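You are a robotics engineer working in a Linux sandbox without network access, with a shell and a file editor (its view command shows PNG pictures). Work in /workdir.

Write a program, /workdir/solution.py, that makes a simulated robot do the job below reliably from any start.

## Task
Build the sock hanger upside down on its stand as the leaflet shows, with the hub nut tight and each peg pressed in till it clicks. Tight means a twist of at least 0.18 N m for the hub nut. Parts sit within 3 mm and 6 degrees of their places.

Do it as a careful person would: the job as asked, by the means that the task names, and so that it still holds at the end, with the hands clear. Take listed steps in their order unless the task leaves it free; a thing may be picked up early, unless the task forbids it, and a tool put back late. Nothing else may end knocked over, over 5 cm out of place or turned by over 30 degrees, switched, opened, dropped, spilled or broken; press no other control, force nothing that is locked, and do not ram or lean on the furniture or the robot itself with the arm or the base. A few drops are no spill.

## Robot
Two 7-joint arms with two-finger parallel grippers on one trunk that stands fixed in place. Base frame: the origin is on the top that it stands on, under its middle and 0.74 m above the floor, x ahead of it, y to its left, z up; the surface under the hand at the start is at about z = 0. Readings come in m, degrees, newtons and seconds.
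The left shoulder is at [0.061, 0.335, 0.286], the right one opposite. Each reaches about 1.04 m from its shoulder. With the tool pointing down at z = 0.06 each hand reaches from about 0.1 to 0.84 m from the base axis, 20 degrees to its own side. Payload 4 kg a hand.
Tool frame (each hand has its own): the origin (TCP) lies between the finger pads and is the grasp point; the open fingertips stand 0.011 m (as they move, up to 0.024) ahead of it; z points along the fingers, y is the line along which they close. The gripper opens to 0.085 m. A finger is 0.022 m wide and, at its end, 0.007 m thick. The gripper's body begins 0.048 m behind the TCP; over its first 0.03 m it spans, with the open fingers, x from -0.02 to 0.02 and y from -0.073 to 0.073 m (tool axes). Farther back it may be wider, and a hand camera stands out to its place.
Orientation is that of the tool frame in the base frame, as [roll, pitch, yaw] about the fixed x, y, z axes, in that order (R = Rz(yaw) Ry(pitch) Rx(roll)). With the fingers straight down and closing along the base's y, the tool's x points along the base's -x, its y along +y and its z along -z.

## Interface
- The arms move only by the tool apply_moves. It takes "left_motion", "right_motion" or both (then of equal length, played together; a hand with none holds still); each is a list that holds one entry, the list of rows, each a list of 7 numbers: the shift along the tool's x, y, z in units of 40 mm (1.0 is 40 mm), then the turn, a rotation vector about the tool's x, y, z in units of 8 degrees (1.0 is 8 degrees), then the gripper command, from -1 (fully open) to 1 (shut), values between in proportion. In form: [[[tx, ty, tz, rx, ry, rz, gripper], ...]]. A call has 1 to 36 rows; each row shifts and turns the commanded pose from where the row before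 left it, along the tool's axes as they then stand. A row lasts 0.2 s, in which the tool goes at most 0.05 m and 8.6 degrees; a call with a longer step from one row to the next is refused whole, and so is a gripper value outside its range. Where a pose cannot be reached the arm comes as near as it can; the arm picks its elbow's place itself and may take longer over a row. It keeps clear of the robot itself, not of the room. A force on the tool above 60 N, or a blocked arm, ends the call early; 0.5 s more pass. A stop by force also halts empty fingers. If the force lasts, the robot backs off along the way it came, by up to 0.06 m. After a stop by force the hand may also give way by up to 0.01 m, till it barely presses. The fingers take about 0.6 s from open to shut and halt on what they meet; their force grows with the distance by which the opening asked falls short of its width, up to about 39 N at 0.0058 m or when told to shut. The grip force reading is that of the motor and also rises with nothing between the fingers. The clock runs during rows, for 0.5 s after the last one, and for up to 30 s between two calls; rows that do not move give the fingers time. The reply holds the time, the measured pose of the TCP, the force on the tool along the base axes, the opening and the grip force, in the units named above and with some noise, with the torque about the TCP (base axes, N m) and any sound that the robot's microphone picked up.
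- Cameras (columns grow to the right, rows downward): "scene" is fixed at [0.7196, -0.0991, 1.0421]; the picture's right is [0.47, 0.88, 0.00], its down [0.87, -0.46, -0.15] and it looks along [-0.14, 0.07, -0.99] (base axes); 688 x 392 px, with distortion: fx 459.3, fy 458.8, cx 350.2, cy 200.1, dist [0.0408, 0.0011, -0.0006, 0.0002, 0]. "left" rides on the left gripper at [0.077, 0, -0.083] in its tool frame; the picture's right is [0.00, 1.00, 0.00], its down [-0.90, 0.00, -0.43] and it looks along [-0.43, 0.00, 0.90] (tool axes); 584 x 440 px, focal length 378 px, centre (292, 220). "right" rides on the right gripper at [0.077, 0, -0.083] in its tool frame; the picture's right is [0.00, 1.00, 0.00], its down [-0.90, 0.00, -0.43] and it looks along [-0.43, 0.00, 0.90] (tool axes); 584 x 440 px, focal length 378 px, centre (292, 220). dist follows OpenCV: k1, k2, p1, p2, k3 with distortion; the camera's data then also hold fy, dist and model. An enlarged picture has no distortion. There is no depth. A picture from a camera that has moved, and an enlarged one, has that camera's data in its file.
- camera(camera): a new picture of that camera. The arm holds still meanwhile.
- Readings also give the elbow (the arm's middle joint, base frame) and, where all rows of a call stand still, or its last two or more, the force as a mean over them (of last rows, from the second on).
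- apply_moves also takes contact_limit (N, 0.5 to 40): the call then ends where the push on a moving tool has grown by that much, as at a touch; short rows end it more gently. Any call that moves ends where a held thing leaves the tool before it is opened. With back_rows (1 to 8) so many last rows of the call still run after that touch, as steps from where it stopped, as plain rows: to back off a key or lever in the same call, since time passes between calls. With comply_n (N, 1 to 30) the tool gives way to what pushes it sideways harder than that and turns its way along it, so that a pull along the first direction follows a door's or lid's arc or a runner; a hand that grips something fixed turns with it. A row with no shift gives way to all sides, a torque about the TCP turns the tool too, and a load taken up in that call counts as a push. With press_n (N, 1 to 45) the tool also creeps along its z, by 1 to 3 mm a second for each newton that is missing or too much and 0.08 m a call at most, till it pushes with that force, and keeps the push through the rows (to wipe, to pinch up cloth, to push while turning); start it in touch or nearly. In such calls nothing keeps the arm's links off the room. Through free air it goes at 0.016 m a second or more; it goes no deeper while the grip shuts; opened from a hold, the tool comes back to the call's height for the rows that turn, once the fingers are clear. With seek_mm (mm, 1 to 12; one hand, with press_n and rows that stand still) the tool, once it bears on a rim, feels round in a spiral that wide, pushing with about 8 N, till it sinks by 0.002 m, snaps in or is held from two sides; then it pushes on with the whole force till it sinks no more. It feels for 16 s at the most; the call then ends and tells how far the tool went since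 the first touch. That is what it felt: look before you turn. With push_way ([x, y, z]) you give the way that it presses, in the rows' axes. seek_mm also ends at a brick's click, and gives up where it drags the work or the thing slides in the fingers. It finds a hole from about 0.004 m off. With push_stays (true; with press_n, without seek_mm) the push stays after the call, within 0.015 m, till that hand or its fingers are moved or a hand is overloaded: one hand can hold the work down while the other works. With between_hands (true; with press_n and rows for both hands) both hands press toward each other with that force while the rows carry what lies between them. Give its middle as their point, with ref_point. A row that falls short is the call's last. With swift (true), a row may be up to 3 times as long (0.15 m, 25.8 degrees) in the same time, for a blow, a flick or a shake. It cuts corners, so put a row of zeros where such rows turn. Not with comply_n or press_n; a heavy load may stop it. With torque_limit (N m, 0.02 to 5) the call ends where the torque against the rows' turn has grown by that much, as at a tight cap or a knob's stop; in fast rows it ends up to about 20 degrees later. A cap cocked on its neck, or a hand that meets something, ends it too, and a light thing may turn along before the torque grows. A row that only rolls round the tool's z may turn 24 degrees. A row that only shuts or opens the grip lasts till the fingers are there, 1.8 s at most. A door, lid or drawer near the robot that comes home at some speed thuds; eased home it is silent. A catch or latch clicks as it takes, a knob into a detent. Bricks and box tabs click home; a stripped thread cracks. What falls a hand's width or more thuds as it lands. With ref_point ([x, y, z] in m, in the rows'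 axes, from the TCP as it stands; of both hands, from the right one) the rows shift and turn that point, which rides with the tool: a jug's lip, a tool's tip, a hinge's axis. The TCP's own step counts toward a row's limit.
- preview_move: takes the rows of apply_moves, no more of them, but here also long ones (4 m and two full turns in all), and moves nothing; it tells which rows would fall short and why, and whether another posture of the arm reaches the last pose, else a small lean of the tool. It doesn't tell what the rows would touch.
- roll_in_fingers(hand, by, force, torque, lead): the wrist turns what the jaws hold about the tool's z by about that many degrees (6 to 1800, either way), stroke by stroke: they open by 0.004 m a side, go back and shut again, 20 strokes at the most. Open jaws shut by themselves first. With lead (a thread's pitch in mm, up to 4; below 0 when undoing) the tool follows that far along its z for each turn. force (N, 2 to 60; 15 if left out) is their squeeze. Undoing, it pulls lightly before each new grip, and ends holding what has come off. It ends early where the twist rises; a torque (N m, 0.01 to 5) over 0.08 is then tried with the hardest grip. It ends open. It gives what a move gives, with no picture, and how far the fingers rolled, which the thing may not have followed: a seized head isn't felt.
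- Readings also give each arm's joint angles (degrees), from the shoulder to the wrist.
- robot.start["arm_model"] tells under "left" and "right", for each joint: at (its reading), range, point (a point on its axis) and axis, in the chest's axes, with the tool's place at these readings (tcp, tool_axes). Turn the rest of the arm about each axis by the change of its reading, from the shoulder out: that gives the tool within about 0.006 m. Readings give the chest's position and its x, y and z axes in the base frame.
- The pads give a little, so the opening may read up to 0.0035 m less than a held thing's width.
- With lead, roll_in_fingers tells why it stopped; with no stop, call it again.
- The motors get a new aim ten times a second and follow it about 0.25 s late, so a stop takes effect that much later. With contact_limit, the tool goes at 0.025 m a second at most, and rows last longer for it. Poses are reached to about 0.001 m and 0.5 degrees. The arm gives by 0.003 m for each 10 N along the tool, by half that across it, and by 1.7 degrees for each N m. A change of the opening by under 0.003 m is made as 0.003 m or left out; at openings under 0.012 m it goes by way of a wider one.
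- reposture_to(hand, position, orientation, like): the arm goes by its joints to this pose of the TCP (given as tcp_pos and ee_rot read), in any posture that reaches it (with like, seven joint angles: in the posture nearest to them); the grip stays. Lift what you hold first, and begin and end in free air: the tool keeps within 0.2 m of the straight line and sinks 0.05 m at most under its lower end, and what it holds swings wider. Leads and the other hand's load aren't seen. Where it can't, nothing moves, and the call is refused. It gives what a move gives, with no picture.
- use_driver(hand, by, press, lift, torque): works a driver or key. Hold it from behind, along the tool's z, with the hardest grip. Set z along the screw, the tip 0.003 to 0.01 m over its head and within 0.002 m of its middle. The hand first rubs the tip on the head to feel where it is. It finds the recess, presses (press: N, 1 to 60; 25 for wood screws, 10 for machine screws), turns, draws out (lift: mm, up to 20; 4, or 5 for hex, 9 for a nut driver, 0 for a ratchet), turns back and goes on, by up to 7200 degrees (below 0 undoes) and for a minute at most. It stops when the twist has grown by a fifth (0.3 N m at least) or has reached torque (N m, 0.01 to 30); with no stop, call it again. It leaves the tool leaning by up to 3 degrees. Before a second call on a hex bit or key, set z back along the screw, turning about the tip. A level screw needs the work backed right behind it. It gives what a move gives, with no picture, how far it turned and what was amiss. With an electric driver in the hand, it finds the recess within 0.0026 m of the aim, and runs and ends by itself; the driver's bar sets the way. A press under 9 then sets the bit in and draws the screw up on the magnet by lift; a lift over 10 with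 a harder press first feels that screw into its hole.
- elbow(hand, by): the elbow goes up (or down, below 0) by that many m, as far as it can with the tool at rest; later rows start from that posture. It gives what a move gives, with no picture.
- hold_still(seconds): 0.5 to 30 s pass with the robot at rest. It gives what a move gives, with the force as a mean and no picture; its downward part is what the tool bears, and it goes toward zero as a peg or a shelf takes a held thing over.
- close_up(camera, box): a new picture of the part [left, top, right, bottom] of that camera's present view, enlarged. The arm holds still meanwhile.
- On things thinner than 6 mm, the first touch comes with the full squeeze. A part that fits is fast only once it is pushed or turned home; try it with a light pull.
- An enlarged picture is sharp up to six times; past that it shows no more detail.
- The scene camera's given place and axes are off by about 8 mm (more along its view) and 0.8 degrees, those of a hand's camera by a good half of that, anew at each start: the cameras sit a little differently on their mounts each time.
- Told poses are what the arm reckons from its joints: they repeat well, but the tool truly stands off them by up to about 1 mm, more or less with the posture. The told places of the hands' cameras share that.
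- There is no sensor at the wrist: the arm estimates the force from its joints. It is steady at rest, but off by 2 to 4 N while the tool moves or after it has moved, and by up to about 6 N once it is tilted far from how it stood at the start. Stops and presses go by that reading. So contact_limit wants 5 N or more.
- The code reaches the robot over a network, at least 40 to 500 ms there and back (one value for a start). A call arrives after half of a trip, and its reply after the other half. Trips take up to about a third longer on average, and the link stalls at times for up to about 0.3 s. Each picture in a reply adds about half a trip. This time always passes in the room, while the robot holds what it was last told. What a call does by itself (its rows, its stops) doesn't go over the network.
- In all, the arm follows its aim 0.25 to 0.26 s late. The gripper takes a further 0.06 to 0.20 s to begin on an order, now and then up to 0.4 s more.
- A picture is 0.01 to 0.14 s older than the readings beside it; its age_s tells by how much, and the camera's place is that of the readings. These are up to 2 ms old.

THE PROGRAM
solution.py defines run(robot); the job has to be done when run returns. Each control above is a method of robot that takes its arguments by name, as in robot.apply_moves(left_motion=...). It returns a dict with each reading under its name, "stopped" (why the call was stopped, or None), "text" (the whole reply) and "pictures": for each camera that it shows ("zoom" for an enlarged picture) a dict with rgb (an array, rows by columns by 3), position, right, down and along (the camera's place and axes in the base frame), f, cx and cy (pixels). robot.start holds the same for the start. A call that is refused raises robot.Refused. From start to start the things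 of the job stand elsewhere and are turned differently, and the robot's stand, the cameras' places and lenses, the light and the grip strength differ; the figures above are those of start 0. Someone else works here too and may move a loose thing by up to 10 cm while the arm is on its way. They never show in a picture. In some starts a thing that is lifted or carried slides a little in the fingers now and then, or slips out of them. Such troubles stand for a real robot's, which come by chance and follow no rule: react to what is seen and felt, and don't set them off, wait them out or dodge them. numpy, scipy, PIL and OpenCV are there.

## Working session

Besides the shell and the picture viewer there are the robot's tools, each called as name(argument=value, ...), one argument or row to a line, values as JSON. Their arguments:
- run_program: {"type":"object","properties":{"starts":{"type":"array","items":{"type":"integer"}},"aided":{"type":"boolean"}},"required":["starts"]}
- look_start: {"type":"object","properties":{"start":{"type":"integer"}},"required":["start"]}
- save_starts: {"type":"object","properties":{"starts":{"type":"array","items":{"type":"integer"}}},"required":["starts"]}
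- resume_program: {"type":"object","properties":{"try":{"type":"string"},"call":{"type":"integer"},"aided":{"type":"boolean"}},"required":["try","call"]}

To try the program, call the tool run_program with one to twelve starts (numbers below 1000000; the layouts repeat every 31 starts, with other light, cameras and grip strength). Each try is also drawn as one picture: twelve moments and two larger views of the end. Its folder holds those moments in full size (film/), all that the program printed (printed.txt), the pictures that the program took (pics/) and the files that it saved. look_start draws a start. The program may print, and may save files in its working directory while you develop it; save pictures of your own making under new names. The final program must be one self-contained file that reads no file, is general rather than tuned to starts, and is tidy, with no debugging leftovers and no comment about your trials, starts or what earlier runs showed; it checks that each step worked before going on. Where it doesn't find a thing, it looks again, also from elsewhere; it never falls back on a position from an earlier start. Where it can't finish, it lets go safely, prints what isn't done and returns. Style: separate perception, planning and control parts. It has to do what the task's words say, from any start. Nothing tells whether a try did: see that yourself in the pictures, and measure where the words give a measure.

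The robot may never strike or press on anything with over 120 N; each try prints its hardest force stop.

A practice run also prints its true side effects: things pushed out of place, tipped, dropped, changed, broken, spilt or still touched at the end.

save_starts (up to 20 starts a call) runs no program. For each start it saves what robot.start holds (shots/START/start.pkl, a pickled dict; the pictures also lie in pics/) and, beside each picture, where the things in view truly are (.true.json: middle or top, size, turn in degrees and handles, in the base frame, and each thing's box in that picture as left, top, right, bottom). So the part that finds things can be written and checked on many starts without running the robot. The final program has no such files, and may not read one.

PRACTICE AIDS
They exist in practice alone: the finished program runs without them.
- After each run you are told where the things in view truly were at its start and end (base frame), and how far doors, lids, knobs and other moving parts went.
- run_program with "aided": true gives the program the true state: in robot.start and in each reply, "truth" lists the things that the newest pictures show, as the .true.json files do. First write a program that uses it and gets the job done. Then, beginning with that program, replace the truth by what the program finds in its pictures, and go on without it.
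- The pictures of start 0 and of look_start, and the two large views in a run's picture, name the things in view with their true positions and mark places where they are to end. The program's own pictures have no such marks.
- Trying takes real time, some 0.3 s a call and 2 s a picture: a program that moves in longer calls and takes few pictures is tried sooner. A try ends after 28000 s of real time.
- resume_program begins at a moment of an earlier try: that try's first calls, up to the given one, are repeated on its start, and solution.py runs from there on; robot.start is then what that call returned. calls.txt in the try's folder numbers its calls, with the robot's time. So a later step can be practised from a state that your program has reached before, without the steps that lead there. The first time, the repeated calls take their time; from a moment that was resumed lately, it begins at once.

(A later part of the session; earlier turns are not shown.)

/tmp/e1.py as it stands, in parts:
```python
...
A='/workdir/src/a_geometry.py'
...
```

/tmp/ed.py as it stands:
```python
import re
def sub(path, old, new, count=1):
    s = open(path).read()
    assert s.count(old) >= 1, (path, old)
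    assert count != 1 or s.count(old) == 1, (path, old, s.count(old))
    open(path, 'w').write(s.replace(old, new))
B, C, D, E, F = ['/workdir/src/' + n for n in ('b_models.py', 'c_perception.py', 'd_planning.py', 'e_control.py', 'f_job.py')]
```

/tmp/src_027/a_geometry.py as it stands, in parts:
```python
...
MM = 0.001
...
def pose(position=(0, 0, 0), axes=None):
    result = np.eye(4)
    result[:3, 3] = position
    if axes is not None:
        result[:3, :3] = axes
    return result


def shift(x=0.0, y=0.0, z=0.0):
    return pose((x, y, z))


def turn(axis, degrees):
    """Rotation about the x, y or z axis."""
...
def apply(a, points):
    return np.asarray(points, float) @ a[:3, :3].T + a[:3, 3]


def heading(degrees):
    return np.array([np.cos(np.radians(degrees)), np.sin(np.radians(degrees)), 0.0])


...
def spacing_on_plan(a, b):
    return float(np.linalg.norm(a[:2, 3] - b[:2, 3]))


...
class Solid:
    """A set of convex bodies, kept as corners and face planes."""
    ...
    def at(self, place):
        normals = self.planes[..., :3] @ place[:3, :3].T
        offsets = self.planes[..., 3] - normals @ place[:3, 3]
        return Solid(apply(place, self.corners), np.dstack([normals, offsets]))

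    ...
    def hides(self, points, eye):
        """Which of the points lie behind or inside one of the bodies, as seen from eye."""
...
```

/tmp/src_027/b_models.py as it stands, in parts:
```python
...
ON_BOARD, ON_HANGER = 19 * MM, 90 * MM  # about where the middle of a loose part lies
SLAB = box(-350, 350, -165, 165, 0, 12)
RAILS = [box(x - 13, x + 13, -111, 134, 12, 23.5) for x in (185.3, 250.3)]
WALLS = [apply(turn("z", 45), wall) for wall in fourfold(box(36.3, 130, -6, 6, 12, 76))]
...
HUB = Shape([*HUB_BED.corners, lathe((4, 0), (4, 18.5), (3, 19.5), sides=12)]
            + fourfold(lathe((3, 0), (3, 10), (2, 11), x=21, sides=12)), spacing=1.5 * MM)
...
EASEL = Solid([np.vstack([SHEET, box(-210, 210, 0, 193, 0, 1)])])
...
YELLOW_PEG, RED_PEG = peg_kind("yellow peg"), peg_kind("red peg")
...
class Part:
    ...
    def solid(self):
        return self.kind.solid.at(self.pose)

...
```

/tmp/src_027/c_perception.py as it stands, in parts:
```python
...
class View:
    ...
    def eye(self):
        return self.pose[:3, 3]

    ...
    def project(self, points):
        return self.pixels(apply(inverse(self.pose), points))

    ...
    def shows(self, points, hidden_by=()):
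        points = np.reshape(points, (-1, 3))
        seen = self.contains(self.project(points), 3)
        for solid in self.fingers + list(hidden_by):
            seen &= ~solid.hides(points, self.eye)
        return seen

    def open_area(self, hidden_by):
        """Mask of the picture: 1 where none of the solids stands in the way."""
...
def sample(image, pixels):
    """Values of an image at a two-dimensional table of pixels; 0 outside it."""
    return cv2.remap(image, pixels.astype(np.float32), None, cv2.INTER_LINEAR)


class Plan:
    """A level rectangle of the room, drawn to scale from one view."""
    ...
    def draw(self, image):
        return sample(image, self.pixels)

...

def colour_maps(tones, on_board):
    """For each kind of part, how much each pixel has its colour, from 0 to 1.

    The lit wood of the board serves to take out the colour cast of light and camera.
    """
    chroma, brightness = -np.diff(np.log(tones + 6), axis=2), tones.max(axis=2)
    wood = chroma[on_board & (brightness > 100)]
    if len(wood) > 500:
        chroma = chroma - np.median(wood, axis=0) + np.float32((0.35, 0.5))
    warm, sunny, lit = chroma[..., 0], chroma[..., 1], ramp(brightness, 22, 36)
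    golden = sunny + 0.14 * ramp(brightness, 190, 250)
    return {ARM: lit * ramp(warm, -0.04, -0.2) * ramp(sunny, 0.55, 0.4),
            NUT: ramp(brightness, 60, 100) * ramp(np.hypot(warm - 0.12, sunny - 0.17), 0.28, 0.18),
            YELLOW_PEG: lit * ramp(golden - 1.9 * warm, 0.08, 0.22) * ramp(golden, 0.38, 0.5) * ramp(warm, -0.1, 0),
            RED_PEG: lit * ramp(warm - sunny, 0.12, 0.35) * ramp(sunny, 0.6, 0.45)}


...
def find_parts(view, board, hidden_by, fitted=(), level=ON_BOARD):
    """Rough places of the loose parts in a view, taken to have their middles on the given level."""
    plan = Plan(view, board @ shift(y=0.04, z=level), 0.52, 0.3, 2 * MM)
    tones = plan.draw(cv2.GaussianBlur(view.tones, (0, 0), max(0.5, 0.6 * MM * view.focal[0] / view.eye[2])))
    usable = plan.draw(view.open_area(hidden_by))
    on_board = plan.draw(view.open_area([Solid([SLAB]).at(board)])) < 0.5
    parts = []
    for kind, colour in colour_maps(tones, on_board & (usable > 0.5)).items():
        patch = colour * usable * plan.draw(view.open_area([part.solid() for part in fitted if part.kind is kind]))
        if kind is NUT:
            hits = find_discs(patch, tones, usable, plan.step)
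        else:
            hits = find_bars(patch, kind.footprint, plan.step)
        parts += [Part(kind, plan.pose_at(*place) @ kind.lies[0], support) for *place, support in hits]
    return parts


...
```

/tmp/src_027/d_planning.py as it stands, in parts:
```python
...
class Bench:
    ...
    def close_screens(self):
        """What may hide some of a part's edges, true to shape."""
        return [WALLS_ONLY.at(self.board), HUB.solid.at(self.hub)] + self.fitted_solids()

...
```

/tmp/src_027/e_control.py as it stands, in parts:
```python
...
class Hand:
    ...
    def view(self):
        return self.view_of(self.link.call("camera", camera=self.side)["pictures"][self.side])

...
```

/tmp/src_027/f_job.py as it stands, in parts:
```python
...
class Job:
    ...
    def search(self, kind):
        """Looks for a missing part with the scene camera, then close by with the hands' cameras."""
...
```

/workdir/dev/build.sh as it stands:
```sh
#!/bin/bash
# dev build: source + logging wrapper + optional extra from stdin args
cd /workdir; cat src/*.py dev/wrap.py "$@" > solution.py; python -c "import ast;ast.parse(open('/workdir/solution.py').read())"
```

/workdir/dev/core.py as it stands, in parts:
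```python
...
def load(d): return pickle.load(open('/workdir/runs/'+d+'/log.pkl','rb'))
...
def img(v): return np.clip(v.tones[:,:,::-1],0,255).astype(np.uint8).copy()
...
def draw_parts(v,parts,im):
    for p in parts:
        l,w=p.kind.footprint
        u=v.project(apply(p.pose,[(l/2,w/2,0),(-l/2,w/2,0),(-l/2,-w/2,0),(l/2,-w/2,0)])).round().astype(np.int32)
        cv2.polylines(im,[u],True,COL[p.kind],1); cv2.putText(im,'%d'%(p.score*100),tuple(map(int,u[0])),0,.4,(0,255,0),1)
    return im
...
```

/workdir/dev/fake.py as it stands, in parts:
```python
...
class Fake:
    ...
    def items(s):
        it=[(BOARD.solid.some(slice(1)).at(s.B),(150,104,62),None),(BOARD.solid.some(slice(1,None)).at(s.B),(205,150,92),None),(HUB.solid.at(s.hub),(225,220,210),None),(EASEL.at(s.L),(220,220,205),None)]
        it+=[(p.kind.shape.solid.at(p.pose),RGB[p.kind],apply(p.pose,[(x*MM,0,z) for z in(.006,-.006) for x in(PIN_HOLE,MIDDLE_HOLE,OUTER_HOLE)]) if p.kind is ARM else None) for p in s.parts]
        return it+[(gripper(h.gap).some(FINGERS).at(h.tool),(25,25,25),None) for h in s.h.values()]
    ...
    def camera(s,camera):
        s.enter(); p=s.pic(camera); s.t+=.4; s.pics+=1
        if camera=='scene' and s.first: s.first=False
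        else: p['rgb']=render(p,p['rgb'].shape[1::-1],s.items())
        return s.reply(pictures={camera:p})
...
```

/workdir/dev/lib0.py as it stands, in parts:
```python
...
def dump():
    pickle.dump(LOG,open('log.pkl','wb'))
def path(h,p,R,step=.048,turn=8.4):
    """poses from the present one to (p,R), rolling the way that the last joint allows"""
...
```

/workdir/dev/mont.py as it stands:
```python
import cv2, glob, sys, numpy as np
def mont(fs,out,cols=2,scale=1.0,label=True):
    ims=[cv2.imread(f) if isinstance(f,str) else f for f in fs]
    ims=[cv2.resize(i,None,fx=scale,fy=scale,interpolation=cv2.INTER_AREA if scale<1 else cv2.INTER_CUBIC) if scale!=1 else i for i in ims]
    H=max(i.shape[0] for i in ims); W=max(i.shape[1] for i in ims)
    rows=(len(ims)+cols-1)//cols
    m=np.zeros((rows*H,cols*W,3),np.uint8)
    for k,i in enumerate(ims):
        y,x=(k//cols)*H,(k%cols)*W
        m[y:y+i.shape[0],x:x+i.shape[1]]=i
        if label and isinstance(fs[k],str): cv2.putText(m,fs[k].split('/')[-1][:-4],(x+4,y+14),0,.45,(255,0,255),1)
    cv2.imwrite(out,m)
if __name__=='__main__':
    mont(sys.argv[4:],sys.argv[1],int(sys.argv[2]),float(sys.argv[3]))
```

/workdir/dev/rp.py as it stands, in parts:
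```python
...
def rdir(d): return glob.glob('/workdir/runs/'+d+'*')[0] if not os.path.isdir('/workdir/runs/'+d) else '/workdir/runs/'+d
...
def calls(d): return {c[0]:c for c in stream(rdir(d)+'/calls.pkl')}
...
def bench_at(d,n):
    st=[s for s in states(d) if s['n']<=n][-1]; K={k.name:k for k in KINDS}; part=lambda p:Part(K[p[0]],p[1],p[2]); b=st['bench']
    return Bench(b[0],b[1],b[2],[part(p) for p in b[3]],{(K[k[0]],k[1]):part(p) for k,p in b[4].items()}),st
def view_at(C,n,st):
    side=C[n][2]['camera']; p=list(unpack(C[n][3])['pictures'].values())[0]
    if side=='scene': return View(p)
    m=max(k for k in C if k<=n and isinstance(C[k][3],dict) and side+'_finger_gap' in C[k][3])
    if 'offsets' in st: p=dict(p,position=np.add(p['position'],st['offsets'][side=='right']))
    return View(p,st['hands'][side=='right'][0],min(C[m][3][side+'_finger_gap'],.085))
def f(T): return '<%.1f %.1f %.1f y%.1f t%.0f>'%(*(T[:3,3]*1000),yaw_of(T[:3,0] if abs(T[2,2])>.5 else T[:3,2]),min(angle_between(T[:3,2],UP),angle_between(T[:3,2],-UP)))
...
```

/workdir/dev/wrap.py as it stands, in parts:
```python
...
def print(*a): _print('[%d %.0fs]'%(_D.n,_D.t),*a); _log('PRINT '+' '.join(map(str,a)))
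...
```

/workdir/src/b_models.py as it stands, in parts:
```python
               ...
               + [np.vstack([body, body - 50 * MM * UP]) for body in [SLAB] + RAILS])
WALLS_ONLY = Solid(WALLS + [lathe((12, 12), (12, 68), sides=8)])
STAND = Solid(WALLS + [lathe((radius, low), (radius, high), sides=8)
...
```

View /workdir/pics/m.png

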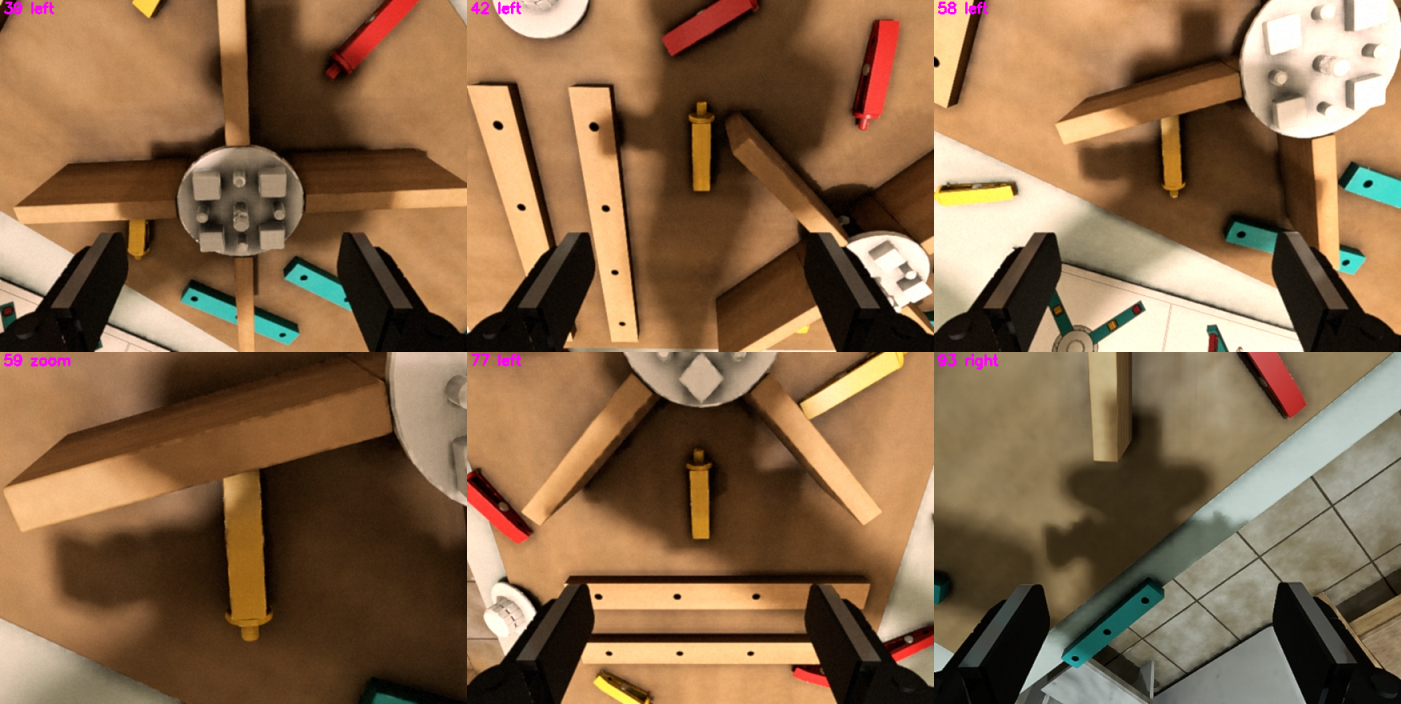

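```bash
cd /workdir/dev; cat /tmp/reinspect.py; cat wrap.py | head -90; cat core.py
```

```text
import sys,re; sys.path.insert(0,'/workdir/dev')
from rp import *
K={k.name:k for k in KINDS}
for d in sys.argv[1:]:
    C=calls(d); lines=open(rdir(d)+'/trace.txt').read().splitlines()
    for i,l in enumerate(lines):
        m=re.search(r'inspect \((\w+), ([a-z ]+)<(\S+) (\S+) (\S+) y(\S+) t',l)
        if not m: continue
        n0=int(l.split()[0]); res=None
        for l2 in lines[i+1:]:
            if '# close_up' in l2 and res is None: n=int(l2.split()[0]); res=''
            if 'inspect ->' in l2 or 'PRINT' in l2: old=l2.split(None,2)[2].strip(); break
        if res is None or (os.environ.get("ONLY") and m.group(2)!=os.environ["ONLY"]): continue
        bench,st=bench_at(d,n0); side=m.group(1); kind=K[m.group(2)]
        views=[view_at(C,n-1,st),view_at(C,n,st)]
        bench.board=st['hands'][side=='right'][3]
        job=Job.__new__(Job); job.bench=bench; job.setbacks=[]
        part=Part(kind,flat_pose(np.array([float(m.group(k)) for k in (3,4,5)])*MM,float(m.group(6)))@kind.lies[0])
        def home_in(hand,part): job.note(views[0]); return views[0],part.level_frame()
        job.home_in=home_in
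        class H: zoom=staticmethod(lambda *a:views[1])
        t=time.time()
        try: r=job.inspect(H,part); r=f(r.pose)+' s%.2f'%r.score
        except Mishap as e: r=str(e)
        high=[(p.kind.name,f(p.pose),round(p.score,2)) for p in bench.loose if p.lies_high()]
        if high: print('   HIGH',d,n,high)
        print(d,n,kind.name,r,'  || old',old.replace('inspect -> ',''),'%.1fs'%(time.time()-t),flush=True)


# ---------------- development wrapper ----------------
import pickle as _pk, time as _tm, traceback as _tb, io as _io
_plain_run = run
class _D: depth=0; n=0; t=0.0; out=None; job=None; states=None; hook=None
def _log(s):
    if _D.out: _D.out.write('%3d %6.1f %s%s\n'%(_D.n,_D.t,' '*_D.depth,s)); _D.out.flush()
def _fmt(x):
    if isinstance(x,np.ndarray) and x.shape==(4,4):
        return '<%.1f %.1f %.1f y%.1f t%.0f>'%(*(x[:3,3]*1000),yaw_of(x[:3,0] if abs(x[2,2])>.5 else x[:3,2]),min(angle_between(x[:3,2],UP),angle_between(x[:3,2],-UP)))
    if isinstance(x,np.ndarray): return str(np.round(x,3).tolist()) if x.size<8 else '[..]'
    if isinstance(x,Part): return '%s%s s%.2f'%(x.kind.name,_fmt(x.pose),x.score)
    if isinstance(x,Load): return 'Load(%s %s w%.0f)'%(x.kind.name,np.round(untwist(x.in_hand)*[1e3,1e3,1e3,1,1,1],1).tolist(),x.width*1000)
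    if isinstance(x,Grasp): return 'Grasp(%s o%.0f w%.0f c%.1f)'%(_fmt(x.tool),x.opening*1000,x.load.width*1000,x.difficulty)
    if isinstance(x,Kind): return x.name
    if isinstance(x,Hand): return x.side
    if isinstance(x,(float,np.floating)): return '%.4g'%x
    if isinstance(x,(tuple,list)): return '('+', '.join(filter(None,map(_fmt,x)))+')' if len(x)<14 else '(%d)'%len(x)
    if isinstance(x,(str,int,bool,np.bool_)) or x is None: return str(x)
    return ''
def _trace(f,name,enter=True):
    def g(*a,**k):
        if enter: _log('%s %s'%(name,_fmt(a))); _D.depth+=1
        try: r=f(*a,**k)
        except Exception as e:
            if enter: _D.depth-=1
            raise
        if enter: _D.depth-=1
        if r is not None or not enter: _log('%s -> %s'%(name,_fmt(r)))
        if _D.hook: _D.hook(name,a,k,r)
        return r
    return g
for _n in 'find_the_bench calibrate clear_the_stand turn_hub_to_its_stop fit search inspect pick approach drag put_aside hand_over take_flat hold_out undo_the_nut line_up lay_arm check_the_arms start_nut screw nut_on_stud tighten_nut straighten press_peg find_hole push_on_peg take_stock peg_height check_the_hanger look_at park take_nut_off turn_arm_over grip_arm draw_peg_out check_the_pegs leaning_pegs set_upright look_over'.split():
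    if hasattr(Job,_n): setattr(Job,_n,_trace(getattr(Job,_n),_n,_n not in('peg_height','park','look_at')) if _n not in('park','look_at') else getattr(Job,_n))
for _n in 'feel press shut_on turn_against screw wipe'.split(): setattr(Hand,_n,_trace(getattr(Hand,_n),_n,False))
def _outer(f,name):
    def g(*a,**k):
        busy=getattr(_D,'busy',False); _D.busy=True
        try: return f(*a,**k) if busy else _trace(f,name,False)(*a,**k)
        finally: _D.busy=busy
    return g
for _n in 'find_board find_leaflet calibrate find_parts locate fit_load fit_standing_peg fit_pose plan_grasp plan_drag plan_put_aside plan_handover'.split(): globals()[_n]=_outer(globals()[_n],_n)
_print=print
def print(*a): _print('[%d %.0fs]'%(_D.n,_D.t),*a); _log('PRINT '+' '.join(map(str,a)))
def _pack(r):
    r=dict(r); r['pictures']={c:dict(p,rgb=cv2.imencode('.png',p['rgb'])[1]) for c,p in r.get('pictures',{}).items()}; return r
class _Recorder:
    def __init__(s,robot,folder='.'):
        s.robot,s.start,s.Refused=robot,robot.start,robot.Refused; s.f=open(folder+'/calls.pkl','wb'); _pk.dump((0,'start',{},_pack(robot.start)),s.f)
    def __getattr__(s,name):
        def call(**k):
            _D.n+=1
            try: r=getattr(s.robot,name)(**k)
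            except s.Refused as e: _log('REFUSED %s %s'%(name,e)); _pk.dump((_D.n,name,k,str(e)),s.f); raise
            dt=r.get('t',_D.t)-_D.t; _D.t+=dt; _pk.dump((_D.n,name,k,_pack(r)),s.f); s.f.flush()
            side=k.get('hand') or ('left' if 'left_motion' in k else 'right' if 'right_motion' in k else None)
            opts=' '.join('%s=%s'%(a,_fmt(b)) for a,b in k.items() if 'motion' not in a and a!='hand')
            if side:
                T=pose(r[side+'_tcp_pos'],Rotation.from_euler('xyz',r[side+'_ee_rot'],degrees=True).as_matrix())
                extra=' '.join('%s=%s'%(a,b) for a,b in r.items() if b and not a.startswith(('left','right','chest')) and a not in('t','text','pictures','truth'))
                _log('# %s %s%s %s +%.1fs %s g%.1f F%s q%s %s'%(side[0].upper(),name.replace('apply_moves','mv'),len(k.get(side+'_motion',[[]])[0]) or '',opts,dt,_fmt(T),r[side+'_finger_gap']*1000,np.round(r[side+'_ft_force']).astype(int).tolist(),','.join('%.0f'%x for x in r[side+'_joint angles']),extra))
            else: _log('# %s %s'%(name,opts))
            return r
        return call
def _state(job):
    part=lambda p:(p.kind.name,p.pose,p.score); b=job.bench
    return dict(n=_D.n,bench=(b.board,b.leaflet,b.hub,[part(p) for p in b.loose],{(k[0].name,k[1]):part(p) for k,p in b.fitted.items()}),
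        hands=[(h.correction,h.aim,h.opening,job.boards.get(h)) for h in job.hands],tight=job.nut_tight,scene=job.scene_camera,offsets=[h.offset for h in job.hands],chances=(list(job.doubts.loose),job.doubts.in_hand,list(job.doubts.on_pins)))
def _restore(job,st):
    K={k.name:k for k in KINDS}; part=lambda p:Part(K[p[0]],p[1],p[2]); b=st['bench']
    job.bench=Bench(b[0],b[1],b[2],[part(p) for p in b[3]],{(K[k[0]],k[1]):part(p) for k,p in b[4].items()})
    for h,(c,a,o,bd) in zip(job.hands,st['hands']): h.correction,h.aim,h.opening=c,a,o; job.boards[h]=bd
    job.nut_tight=st['tight']; job.scene_camera=st.get('scene',View(job.link.robot.start['pictures']['scene']).pose)
    for h,o in zip(job.hands,st.get('offsets',[])): h.offset=o
    if 'chances' in st: job.doubts.loose,job.doubts.in_hand,job.doubts.on_pins=st['chances']
_persist=Job.persist
def _persist_logged(self,step,*a,**k):
    _D.job=self
    if self.bench and _D.states and not any(h.load for h in self.hands): _pk.dump(_state(self),_D.states); _D.states.flush(); _log('STATE saved')
    return _persist(self,step,*a,**k)
Job.persist=_persist_logged
def _stream(path):
    with open(path,'rb') as f:
        while True:
            try: yield _pk.load(f)
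            except EOFError: return
def _unpack(r):
    r=dict(r); r['pictures']={c:dict(p,rgb=cv2.imdecode(p['rgb'],-1)) for c,p in r.get('pictures',{}).items()}; return r
RESUME=None
import os; os.environ.setdefault('OMP_NUM_THREADS','1')
import glob, json, pickle, sys, time
for _f in sorted(glob.glob('/workdir/src/*.py')):
    exec(compile(open(_f).read(),_f,'exec'))
sys.path.insert(0,'/workdir/dev')
from mont import mont
np.set_printoptions(precision=3,suppress=True,linewidth=200)
def load(d): return pickle.load(open('/workdir/runs/'+d+'/log.pkl','rb'))
def shot(i): return pickle.load(open('/workdir/shots/%d/start.pkl'%i,'rb'))
def truth(i): return json.load(open('/workdir/shots/%d/pics/000_scene.true.json'%i))['things']
def true_board(T):
    t=[t for t in T if 'board' in t['name']][0]; return flat_pose(t['centre'][:2]+[0],t['yaw'])
def true_leaflet(T):
    t=[t for t in T if 'leaflet' in t['name']][0]; return flat_pose(t['centre'][:2]+[0],t['yaw'])@shift(y=-.0965)
def img(v): return np.clip(v.tones[:,:,::-1],0,255).astype(np.uint8).copy()
def draw(v,shape,W,im=None,col=(0,255,0),hidden_by=()):
    im=img(v) if im is None else im
    for u in Sight(v,shape,hidden_by).lay_out(inverse(v.pose)@W).round().astype(int): im[u[1],u[0]]=col
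    return im
def draw_solid(v,solid,im,col=(255,0,255)):
    for c in v.project(solid.corners): cv2.polylines(im,[cv2.convexHull(np.clip(c,-1e4,1e4).astype(np.int32))],True,col,1)
    return im
COL={ARM:(255,255,0),NUT:(255,255,255),YELLOW_PEG:(0,255,255),RED_PEG:(0,0,255)}
def draw_parts(v,parts,im):
    for p in parts:
        l,w=p.kind.footprint
        u=v.project(apply(p.pose,[(l/2,w/2,0),(-l/2,w/2,0),(-l/2,-w/2,0),(l/2,-w/2,0)])).round().astype(np.int32)
        cv2.polylines(im,[u],True,COL[p.kind],1); cv2.putText(im,'%d'%(p.score*100),tuple(map(int,u[0])),0,.4,(0,255,0),1)
    return im
def tool_of(r,n): return pose(r[n+'_tcp_pos'],Rotation.from_euler('xyz',r[n+'_ee_rot'],degrees=True).as_matrix())
```

```bash
cd /workdir/dev; sed -n 30,70p rp.py; cat > /tmp/ystats.py <<'E'
import sys,re; sys.path.insert(0,'/workdir/dev')
from rp import *
out=[]
def feats(view,board,pts):
    plan = Plan(view, board @ shift(y=0.04, z=ON_BOARD), 0.52, 0.3, 4 * MM)
    sm=cv2.GaussianBlur(view.tones, (0, 0), max(0.5, 0.6 * MM * view.focal[0] / view.eye[2]))
    tones=plan.draw(sm); usable=plan.draw(view.open_area([]))
    onb=(plan.draw(view.open_area([Solid([SLAB]).at(board)])) < 0.5)&(usable>.5)
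    ch=-np.diff(np.log(tones+6),axis=2); wood=ch[onb&(tones.max(2)>100)]
    off=np.float32((.35,.5))-np.median(wood,0) if len(wood)>500 else 0
    t=sample(sm,view.project(pts)[None])[0]
    c=-np.diff(np.log(t+6),axis=1)+off
    return np.column_stack([c,t.max(1)])
for d in sys.argv[1:]:
    C=calls(d); lines=open(rdir(d)+'/trace.txt').read().splitlines()
    pegs={}
    for l in lines:
        m=re.search(r'inspect -> yellow<(\S+) (\S+) (\S+) y(\S+) t\S+> s(\S+)',l)
        if m and float(m.group(5))>.7 and float(m.group(3))<35: pegs[int(l.split()[0])-1]=[float(m.group(k)) for k in (1,2,3,4)]
    for n,c in C.items():
        if c[1]!='camera' or c[2]['camera']=='scene' or n<22: continue
        try: bench,st=bench_at(d,n); v=view_at(C,n,st)
        except Exception as e: continue
        board=st['hands'][c[2]['camera']=='right'][3]
        if board is None: continue
        if n in pegs:
            x,y,z,yaw=pegs[n]; pts=np.array([x,y,z+4])*MM+np.outer(np.linspace(-.018,.018,9),heading(yaw))
            ok=v.shows(pts,bench.close_screens())
            if ok.any(): out+=[(d,n,1,*r) for r in feats(v,board,pts[ok])]
        if not bench.fitted:
            pts=np.vstack([apply(board@turn('z',45+90*k),np.column_stack([np.linspace(.045,.125,9),np.zeros(9),np.full(9,.076)])) for k in range(4)])
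            ok=v.shows(pts,[HUB.solid.at(bench.hub)])
            if ok.any(): out+=[(d,n,0,*r) for r in feats(v,board,pts[ok])]
pickle.dump(out,open('/tmp/ystats.pkl','wb'))
E
time python /tmp/ystats.py $(cd ../runs; ls -d 02[3-7]_*)
```

```text
            if s.n>s.until or s.n not in s.C: raise Done
            n,nm,kk,r=s.C[s.n]
            if nm!=name: print('diverged at',n,nm,name); raise Done
            if isinstance(r,str): raise s.Refused(r)
            return unpack(r)
        return call
def bench_at(d,n):
    st=[s for s in states(d) if s['n']<=n][-1]; K={k.name:k for k in KINDS}; part=lambda p:Part(K[p[0]],p[1],p[2]); b=st['bench']
    return Bench(b[0],b[1],b[2],[part(p) for p in b[3]],{(K[k[0]],k[1]):part(p) for k,p in b[4].items()}),st
def view_at(C,n,st):
    side=C[n][2]['camera']; p=list(unpack(C[n][3])['pictures'].values())[0]
    if side=='scene': return View(p)
    m=max(k for k in C if k<=n and isinstance(C[k][3],dict) and side+'_finger_gap' in C[k][3])
    if 'offsets' in st: p=dict(p,position=np.add(p['position'],st['offsets'][side=='right']))
    return View(p,st['hands'][side=='right'][0],min(C[m][3][side+'_finger_gap'],.085))
def f(T): return '<%.1f %.1f %.1f y%.1f t%.0f>'%(*(T[:3,3]*1000),yaw_of(T[:3,0] if abs(T[2,2])>.5 else T[:3,2]),min(angle_between(T[:3,2],UP),angle_between(T[:3,2],-UP)))
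if __name__=='__main__': pics(sys.argv[1],[int(a) for a in sys.argv[2:]],cols=3 if len(sys.argv)>6 else 2)
real	0m12.964s
user	0m11.685s
sys	0m0.962s
```

```bash
cd /workdir/dev; cat > /tmp/yplot.py <<'E'
import pickle,numpy as np,cv2
o=pickle.load(open('/tmp/ystats.pkl','rb')); A=np.array([r[2:] for r in o],float)
ramp=lambda v,a,b:np.clip((v-a)/(b-a),0,1)
lab,warm,sunny,br=A.T; golden=sunny+.14*ramp(br,190,250)
y=ramp(br,22,36)*ramp(golden-1.9*warm,.08,.22)*ramp(golden,.38,.5)*ramp(warm,-.1,0)
print('pegs',(lab==1).sum(),'walls',(lab==0).sum(),'peg y>0.5',(y[lab==1]>.5).mean(),'wall y>0.5',(y[lab==0]>.5).mean())
ims=[]
for lo,hi in((0,190),(190,235),(235,256)):
    im=np.full((600,600,3),255,np.uint8); P=lambda w,s:(int(100+w*700),int(580-s*380))
    for w in np.arange(-.1,.7,.1): cv2.line(im,P(w,0),P(w,1.5),(220,)*3); cv2.putText(im,'%.1f'%w,P(w,-.04),0,.4,0)
    for s in np.arange(0,1.5,.1): cv2.line(im,P(-.1,s),P(.7,s),(220,)*3); cv2.putText(im,'%.1f'%s,P(-.14,s),0,.4,0)
    for L,col in((0,(200,0,0)),(1,(0,0,255))):
        for w,s in A[(lab==L)&(br>=lo)&(br<hi),1:3]: cv2.circle(im,P(w,s),1,col,-1)
    cv2.putText(im,'bright %d-%d'%(lo,hi),(200,20),0,.6,0); ims.append(im)
cv2.imwrite('/workdir/pics/m.png',np.hstack(ims))
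import collections
c=collections.Counter(r[0] for r,yy in zip(o,y) if r[2]==0 and yy>.5); t=collections.Counter(r[0] for r in o if r[2]==0)
print({k:round(v/t[k],2) for k,v in c.items()})
E
python /tmp/yplot.py
```

```text
pegs 0 walls 6510 peg y>0.5 nan wall y>0.5 0.03179723502304147
{'023_start12': 0.02, '024_start19': 0.01, '026_start25': 0.24, '027_start56': 0.18}/tmp/yplot.py:6: RuntimeWarning: Mean of empty slice.
  print('pegs',(lab==1).sum(),'walls',(lab==0).sum(),'peg y>0.5',(y[lab==1]>.5).mean(),'wall y>0.5',(y[lab==0]>.5).mean())
numpy/_core/_methods.py:144: RuntimeWarning: invalid value encountered in scalar divide
  ret = ret.dtype.type(ret / rcount)
```

View /workdir/pics/m.png

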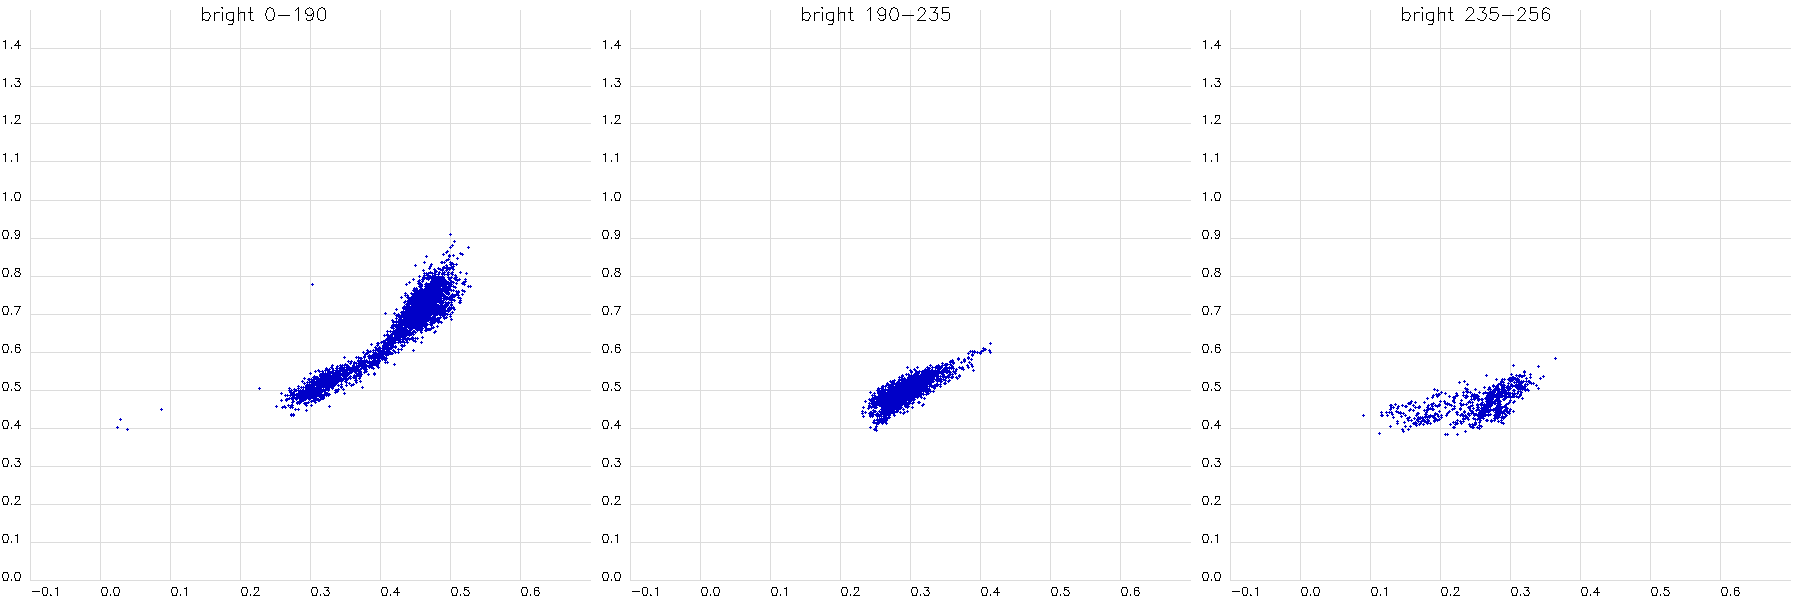

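```bash
cd /workdir/dev; python - <<'E'
s=open('/tmp/ystats.py').read()
s=s.replace("inspect -> yellow<","inspect -> yellow peg<")
s=s.replace("""        if n in pegs:
            x,y,z,yaw=pegs[n];""","""        first=min([k for k in pegs if k>=n],default=None)
        for k in ([k for k in pegs if k>=n and k<n+1] if n>40 else list(pegs)[:4]):
            x,y,z,yaw=pegs[k];""").replace("or n<22","or n<5").replace("try: bench,st=bench_at(d,n)","try: bench,st=bench_at(d,max(n,22))")
open('/tmp/ystats.py','w').write(s)
E
python /tmp/ystats.py $(cd ../runs; ls -d 02[3-7]_*); python /tmp/yplot.py
```

```text
pegs 6492 walls 12561 peg y>0.5 0.7252002464571781 wall y>0.5 0.021176657909402118
{'023_start12': 0.01, '024_start19': 0.0, '026_start24': 0.0, '026_start25': 0.26, '027_start56': 0.14}
```

View /workdir/pics/m.png

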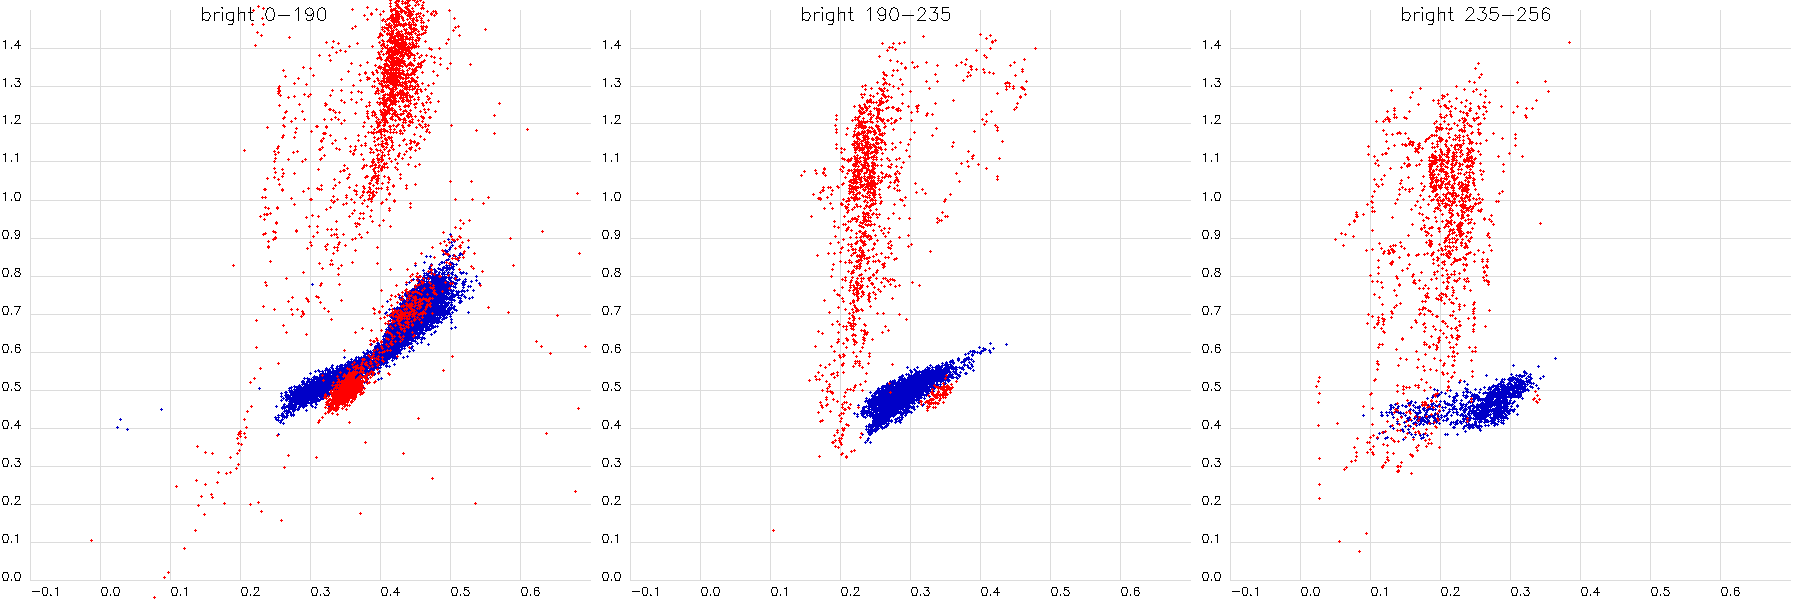

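```bash
cd /workdir; cat > /tmp/e7.py <<'EE'
exec(open('/tmp/ed.py').read())
sub(B,'''WALLS_ONLY = Solid(''','''PALE_WOOD = Solid(RAILS + WALLS)
WALLS_ONLY = Solid(''')
sub(C,'''def colour_maps(tones, on_board):
    """For each kind of part, how much each pixel has its colour, from 0 to 1.

    The lit wood of the board serves to take out the colour cast of light and camera.
    """''','''def colour_maps(tones, on_board, on_pale_wood):
    """For each kind of part, how much each pixel has its colour, from 0 to 1.

    The lit wood of the board serves to take out the colour cast of light and camera.
    The rails and the stand look yellowish in glare, so a peg on them must be a deeper yellow.
    """''')
sub(C,"golden = sunny + 0.14 * ramp(brightness, 190, 250)","golden = sunny + 0.14 * ramp(brightness, 190, 250)\n    deep = ramp(golden - 0.27 * on_pale_wood, 0.38, 0.5)")
sub(C,"ramp(golden - 1.9 * warm, 0.08, 0.22) * ramp(golden, 0.38, 0.5) * ramp(warm, -0.1, 0)","ramp(golden - 1.9 * warm, 0.08, 0.22) * deep * ramp(warm, -0.1, 0)")
sub(C,'''    parts = []
    for kind, colour in colour_maps(tones, on_board & (usable > 0.5)).items():''','''    on_pale_wood = 1 - cv2.erode(plan.draw(view.open_area([PALE_WOOD.at(board)])), np.ones((3, 3)))
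    parts = []
    for kind, colour in colour_maps(tones, on_board & (usable > 0.5), on_pale_wood).items():''')
EE
python /tmp/e7.py; cat > /tmp/ycmp.py <<'E'
import sys,re; sys.path.insert(0,'/workdir/dev')
from rp import *
import core
old={}; exec(''.join(open(f).read() for f in sorted(glob.glob('/tmp/src_027/*.py'))),old)
tot=[0,0,0]
for d in sys.argv[1:]:
    C=calls(d)
    for n,c in C.items():
        if c[1]!='camera' or n<22 or n>150: continue
        bench,st=bench_at(d,n); v=view_at(C,n,st)
        if c[2]['camera']=='scene': v.pose=st['scene']; board=bench.board
        else: board=st['hands'][c[2]['camera']=='right'][3]
        hid=[EASEL.at(bench.leaflet), HUB.solid.at(bench.hub)]
        a=[p for p in old['find_parts'](v,board,hid) if p.kind.name[0]=='y']; b=[p for p in find_parts(v,board,hid) if p.kind is YELLOW_PEG]
        pw=Solid(RAILS+WALLS).at(board)
        gone=[p for p in a if not any(spacing_on_plan(p.pose,q.pose)<.012 for q in b)]
        left=[q for q in b if pw.hides(q.pose[None,:3,3],v.eye)[0]]
        tot[0]+=len(a); tot[1]+=len(gone); tot[2]+=len(left)
        if gone or left: print(d,n,'gone',[(f(p.pose)[:16],round(p.score,2),'wood' if pw.hides(p.pose[None,:3,3],v.eye)[0] else 'OPEN') for p in gone],'left',[(f(p.pose)[:16],round(p.score,2)) for p in left])
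print(tot)
E
cd dev; (python /tmp/ycmp.py 026_start25 023_start12 026_start24 026_start27 025_start21 027_start31 > /tmp/y1.txt 2>&1 &); python /tmp/ycmp.py 027_start56 024_start19 026_start29 025_start23 027_start60 027_start59 > /tmp/y2.txt 2>&1; sleep 20; cut -c1-260 /tmp/y1.txt /tmp/y2.txt
```

```text
Traceback (most recent call last):
  File "/tmp/ycmp.py", line 14, in <module>
    a=[p for p in old['find_parts'](v,board,hid) if p.kind.name[0]=='y']; b=[p for p in find_parts(v,board,hid) if p.kind is YELLOW_PEG]
                  ~~~~~~~~~~~~~~~~~^^^^^^^^^^^^^
  File "<string>", line 763, in find_parts
ValueError: matmul: Input operand 0 does not have enough dimensions (has 0, gufunc core with signature (n?,k),(k,m?)->(n?,m?) requires 1)
027_start56 26 gone [('<509.7 98.9 19.0', 0.85, 'wood')] left []
027_start56 42 gone [('<369.9 124.0 19.', 0.75, 'wood'), ('<391.6 282.5 19.', 0.49, 'wood')] left []
027_start56 58 gone [('<399.6 272.3 19.', 0.76, 'wood'), ('<421.6 -31.0 19.', 0.62, 'wood'), ('<398.1 180.0 19.', 0.5, 'wood')] left []
027_start56 71 gone [('<429.6 286.4 19.', 0.44, 'wood'), ('<447.6 274.4 19.', 0.35, 'wood')] left []
027_start56 73 gone [('<406.0 229.8 19.', 0.86, 'wood'), ('<562.1 186.7 19.', 0.85, 'wood'), ('<604.0 228.7 19.', 0.84, 'wood'), ('<445.9 191.7 19.', 0.82, 'wood'), ('<557.7 79.5 19.0', 0.36, 'wood')] left []
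027_start56 75 gone [('<393.7 340.5 19.', 0.35, 'wood'), ('<395.6 286.5 19.', 0.33, 'wood')] left []
027_start56 77 gone [('<489.8 342.1 19.', 0.56, 'wood'), ('<427.7 340.4 19.', 0.53, 'wood'), ('<557.7 342.2 19.', 0.53, 'wood')] left []
027_start56 85 gone [('<601.8 144.7 19.', 0.85, 'wood'), ('<644.1 186.5 19.', 0.85, 'wood'), ('<643.5 -6.7 19.0', 0.83, 'wood'), ('<601.6 33.4 19.0', 0.83, 'wood'), ('<493.6 274.3 19.', 0.72, 'wood'), ('<559.6 274.2 19.', 0.7, 'wood'), ('<581.6 284.1 19.', 0.6
027_start56 87 gone [('<555.7 342.2 19.', 0.58, 'wood')] left []
027_start56 99 gone [('<602.2 226.6 19.', 0.72, 'wood'), ('<406.0 231.8 19.', 0.51, 'wood')] left []
027_start56 101 gone [('<642.1 186.5 19.', 0.86, 'wood'), ('<601.8 146.7 19.', 0.83, 'wood'), ('<559.6 284.2 19.', 0.63, 'wood'), ('<495.6 284.3 19.', 0.59, 'wood'), ('<619.6 15.4 19.0', 0.56, 'wood'), ('<471.6 274.3 19.', 0.44, 'wood')] left []
027_start56 108 gone [('<601.4 -46.6 19.', 0.63, 'wood')] left []
026_start29 43 gone [('<671.4 13.1 19.2', 0.47, 'OPEN')] left []
027_start60 41 gone [('<610.9 45.8 19.6', 0.36, 'OPEN')] left [('<622.9 39.7 19.6', 0.35)]
[154, 38, 1]
```

```bash
cd /workdir/dev; sed -i 's/^        hid=/        if board is None: continue\n        hid=/' /tmp/ycmp.py; (python /tmp/ycmp.py 026_start25 023_start12 026_start24 023_start13 024_start17 > /tmp/y1.txt 2>&1 &); python /tmp/ycmp.py 026_start27 025_start21 027_start31 025_start20 026_start30 026_start26 > /tmp/y2.txt 2>&1; sleep 15; grep -h "OPEN\|left \[(\|^\[" /tmp/y1.txt /tmp/y2.txt | cut -c1-260; python lint.py; cd ..; dev/build.sh; rm -rf /tmp/src_028; cp -r src /tmp/src_028
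```

```text
025_start21 55 gone [('<437.7 120.0 19.', 0.49, 'OPEN')] left []
025_start21 57 gone [] left [('<433.8 109.6 19.', 0.54)]
025_start21 148 gone [('<575.2 -7.6 19.7', 0.45, 'OPEN')] left []
025_start20 23 gone [] left [('<403.0 92.6 18.8', 0.63)]
[104, 2, 2]
unused top ['run']
unused def run
unused local start_nut {'_index'}
long []
```

```bash
cd /workdir/dev; grep -h "OPEN\|left \[(\|^\[\|Error" /tmp/y1.txt | cut -c1-200; cat > /tmp/yv.py <<'E'
import sys; sys.path.insert(0,'/workdir/dev')
from rp import *
ims=[]
for d,n in (('025_start21',55),('025_start21',148),('026_start29',43),('025_start20',23)):
    C=calls(d); bench,st=bench_at(d,n); v=view_at(C,n,st); side=C[n][2]['camera']
    if side=='scene': v.pose=st['scene']; board=bench.board
    else: board=st['hands'][side=='right'][3]
    ims.append(draw_parts(v,find_parts(v,board,[EASEL.at(bench.leaflet), HUB.solid.at(bench.hub)]),img(v)))
mont(ims,'/workdir/pics/m.png',2,1.0)
E
python /tmp/yv.py
```

```text
(no output)
```

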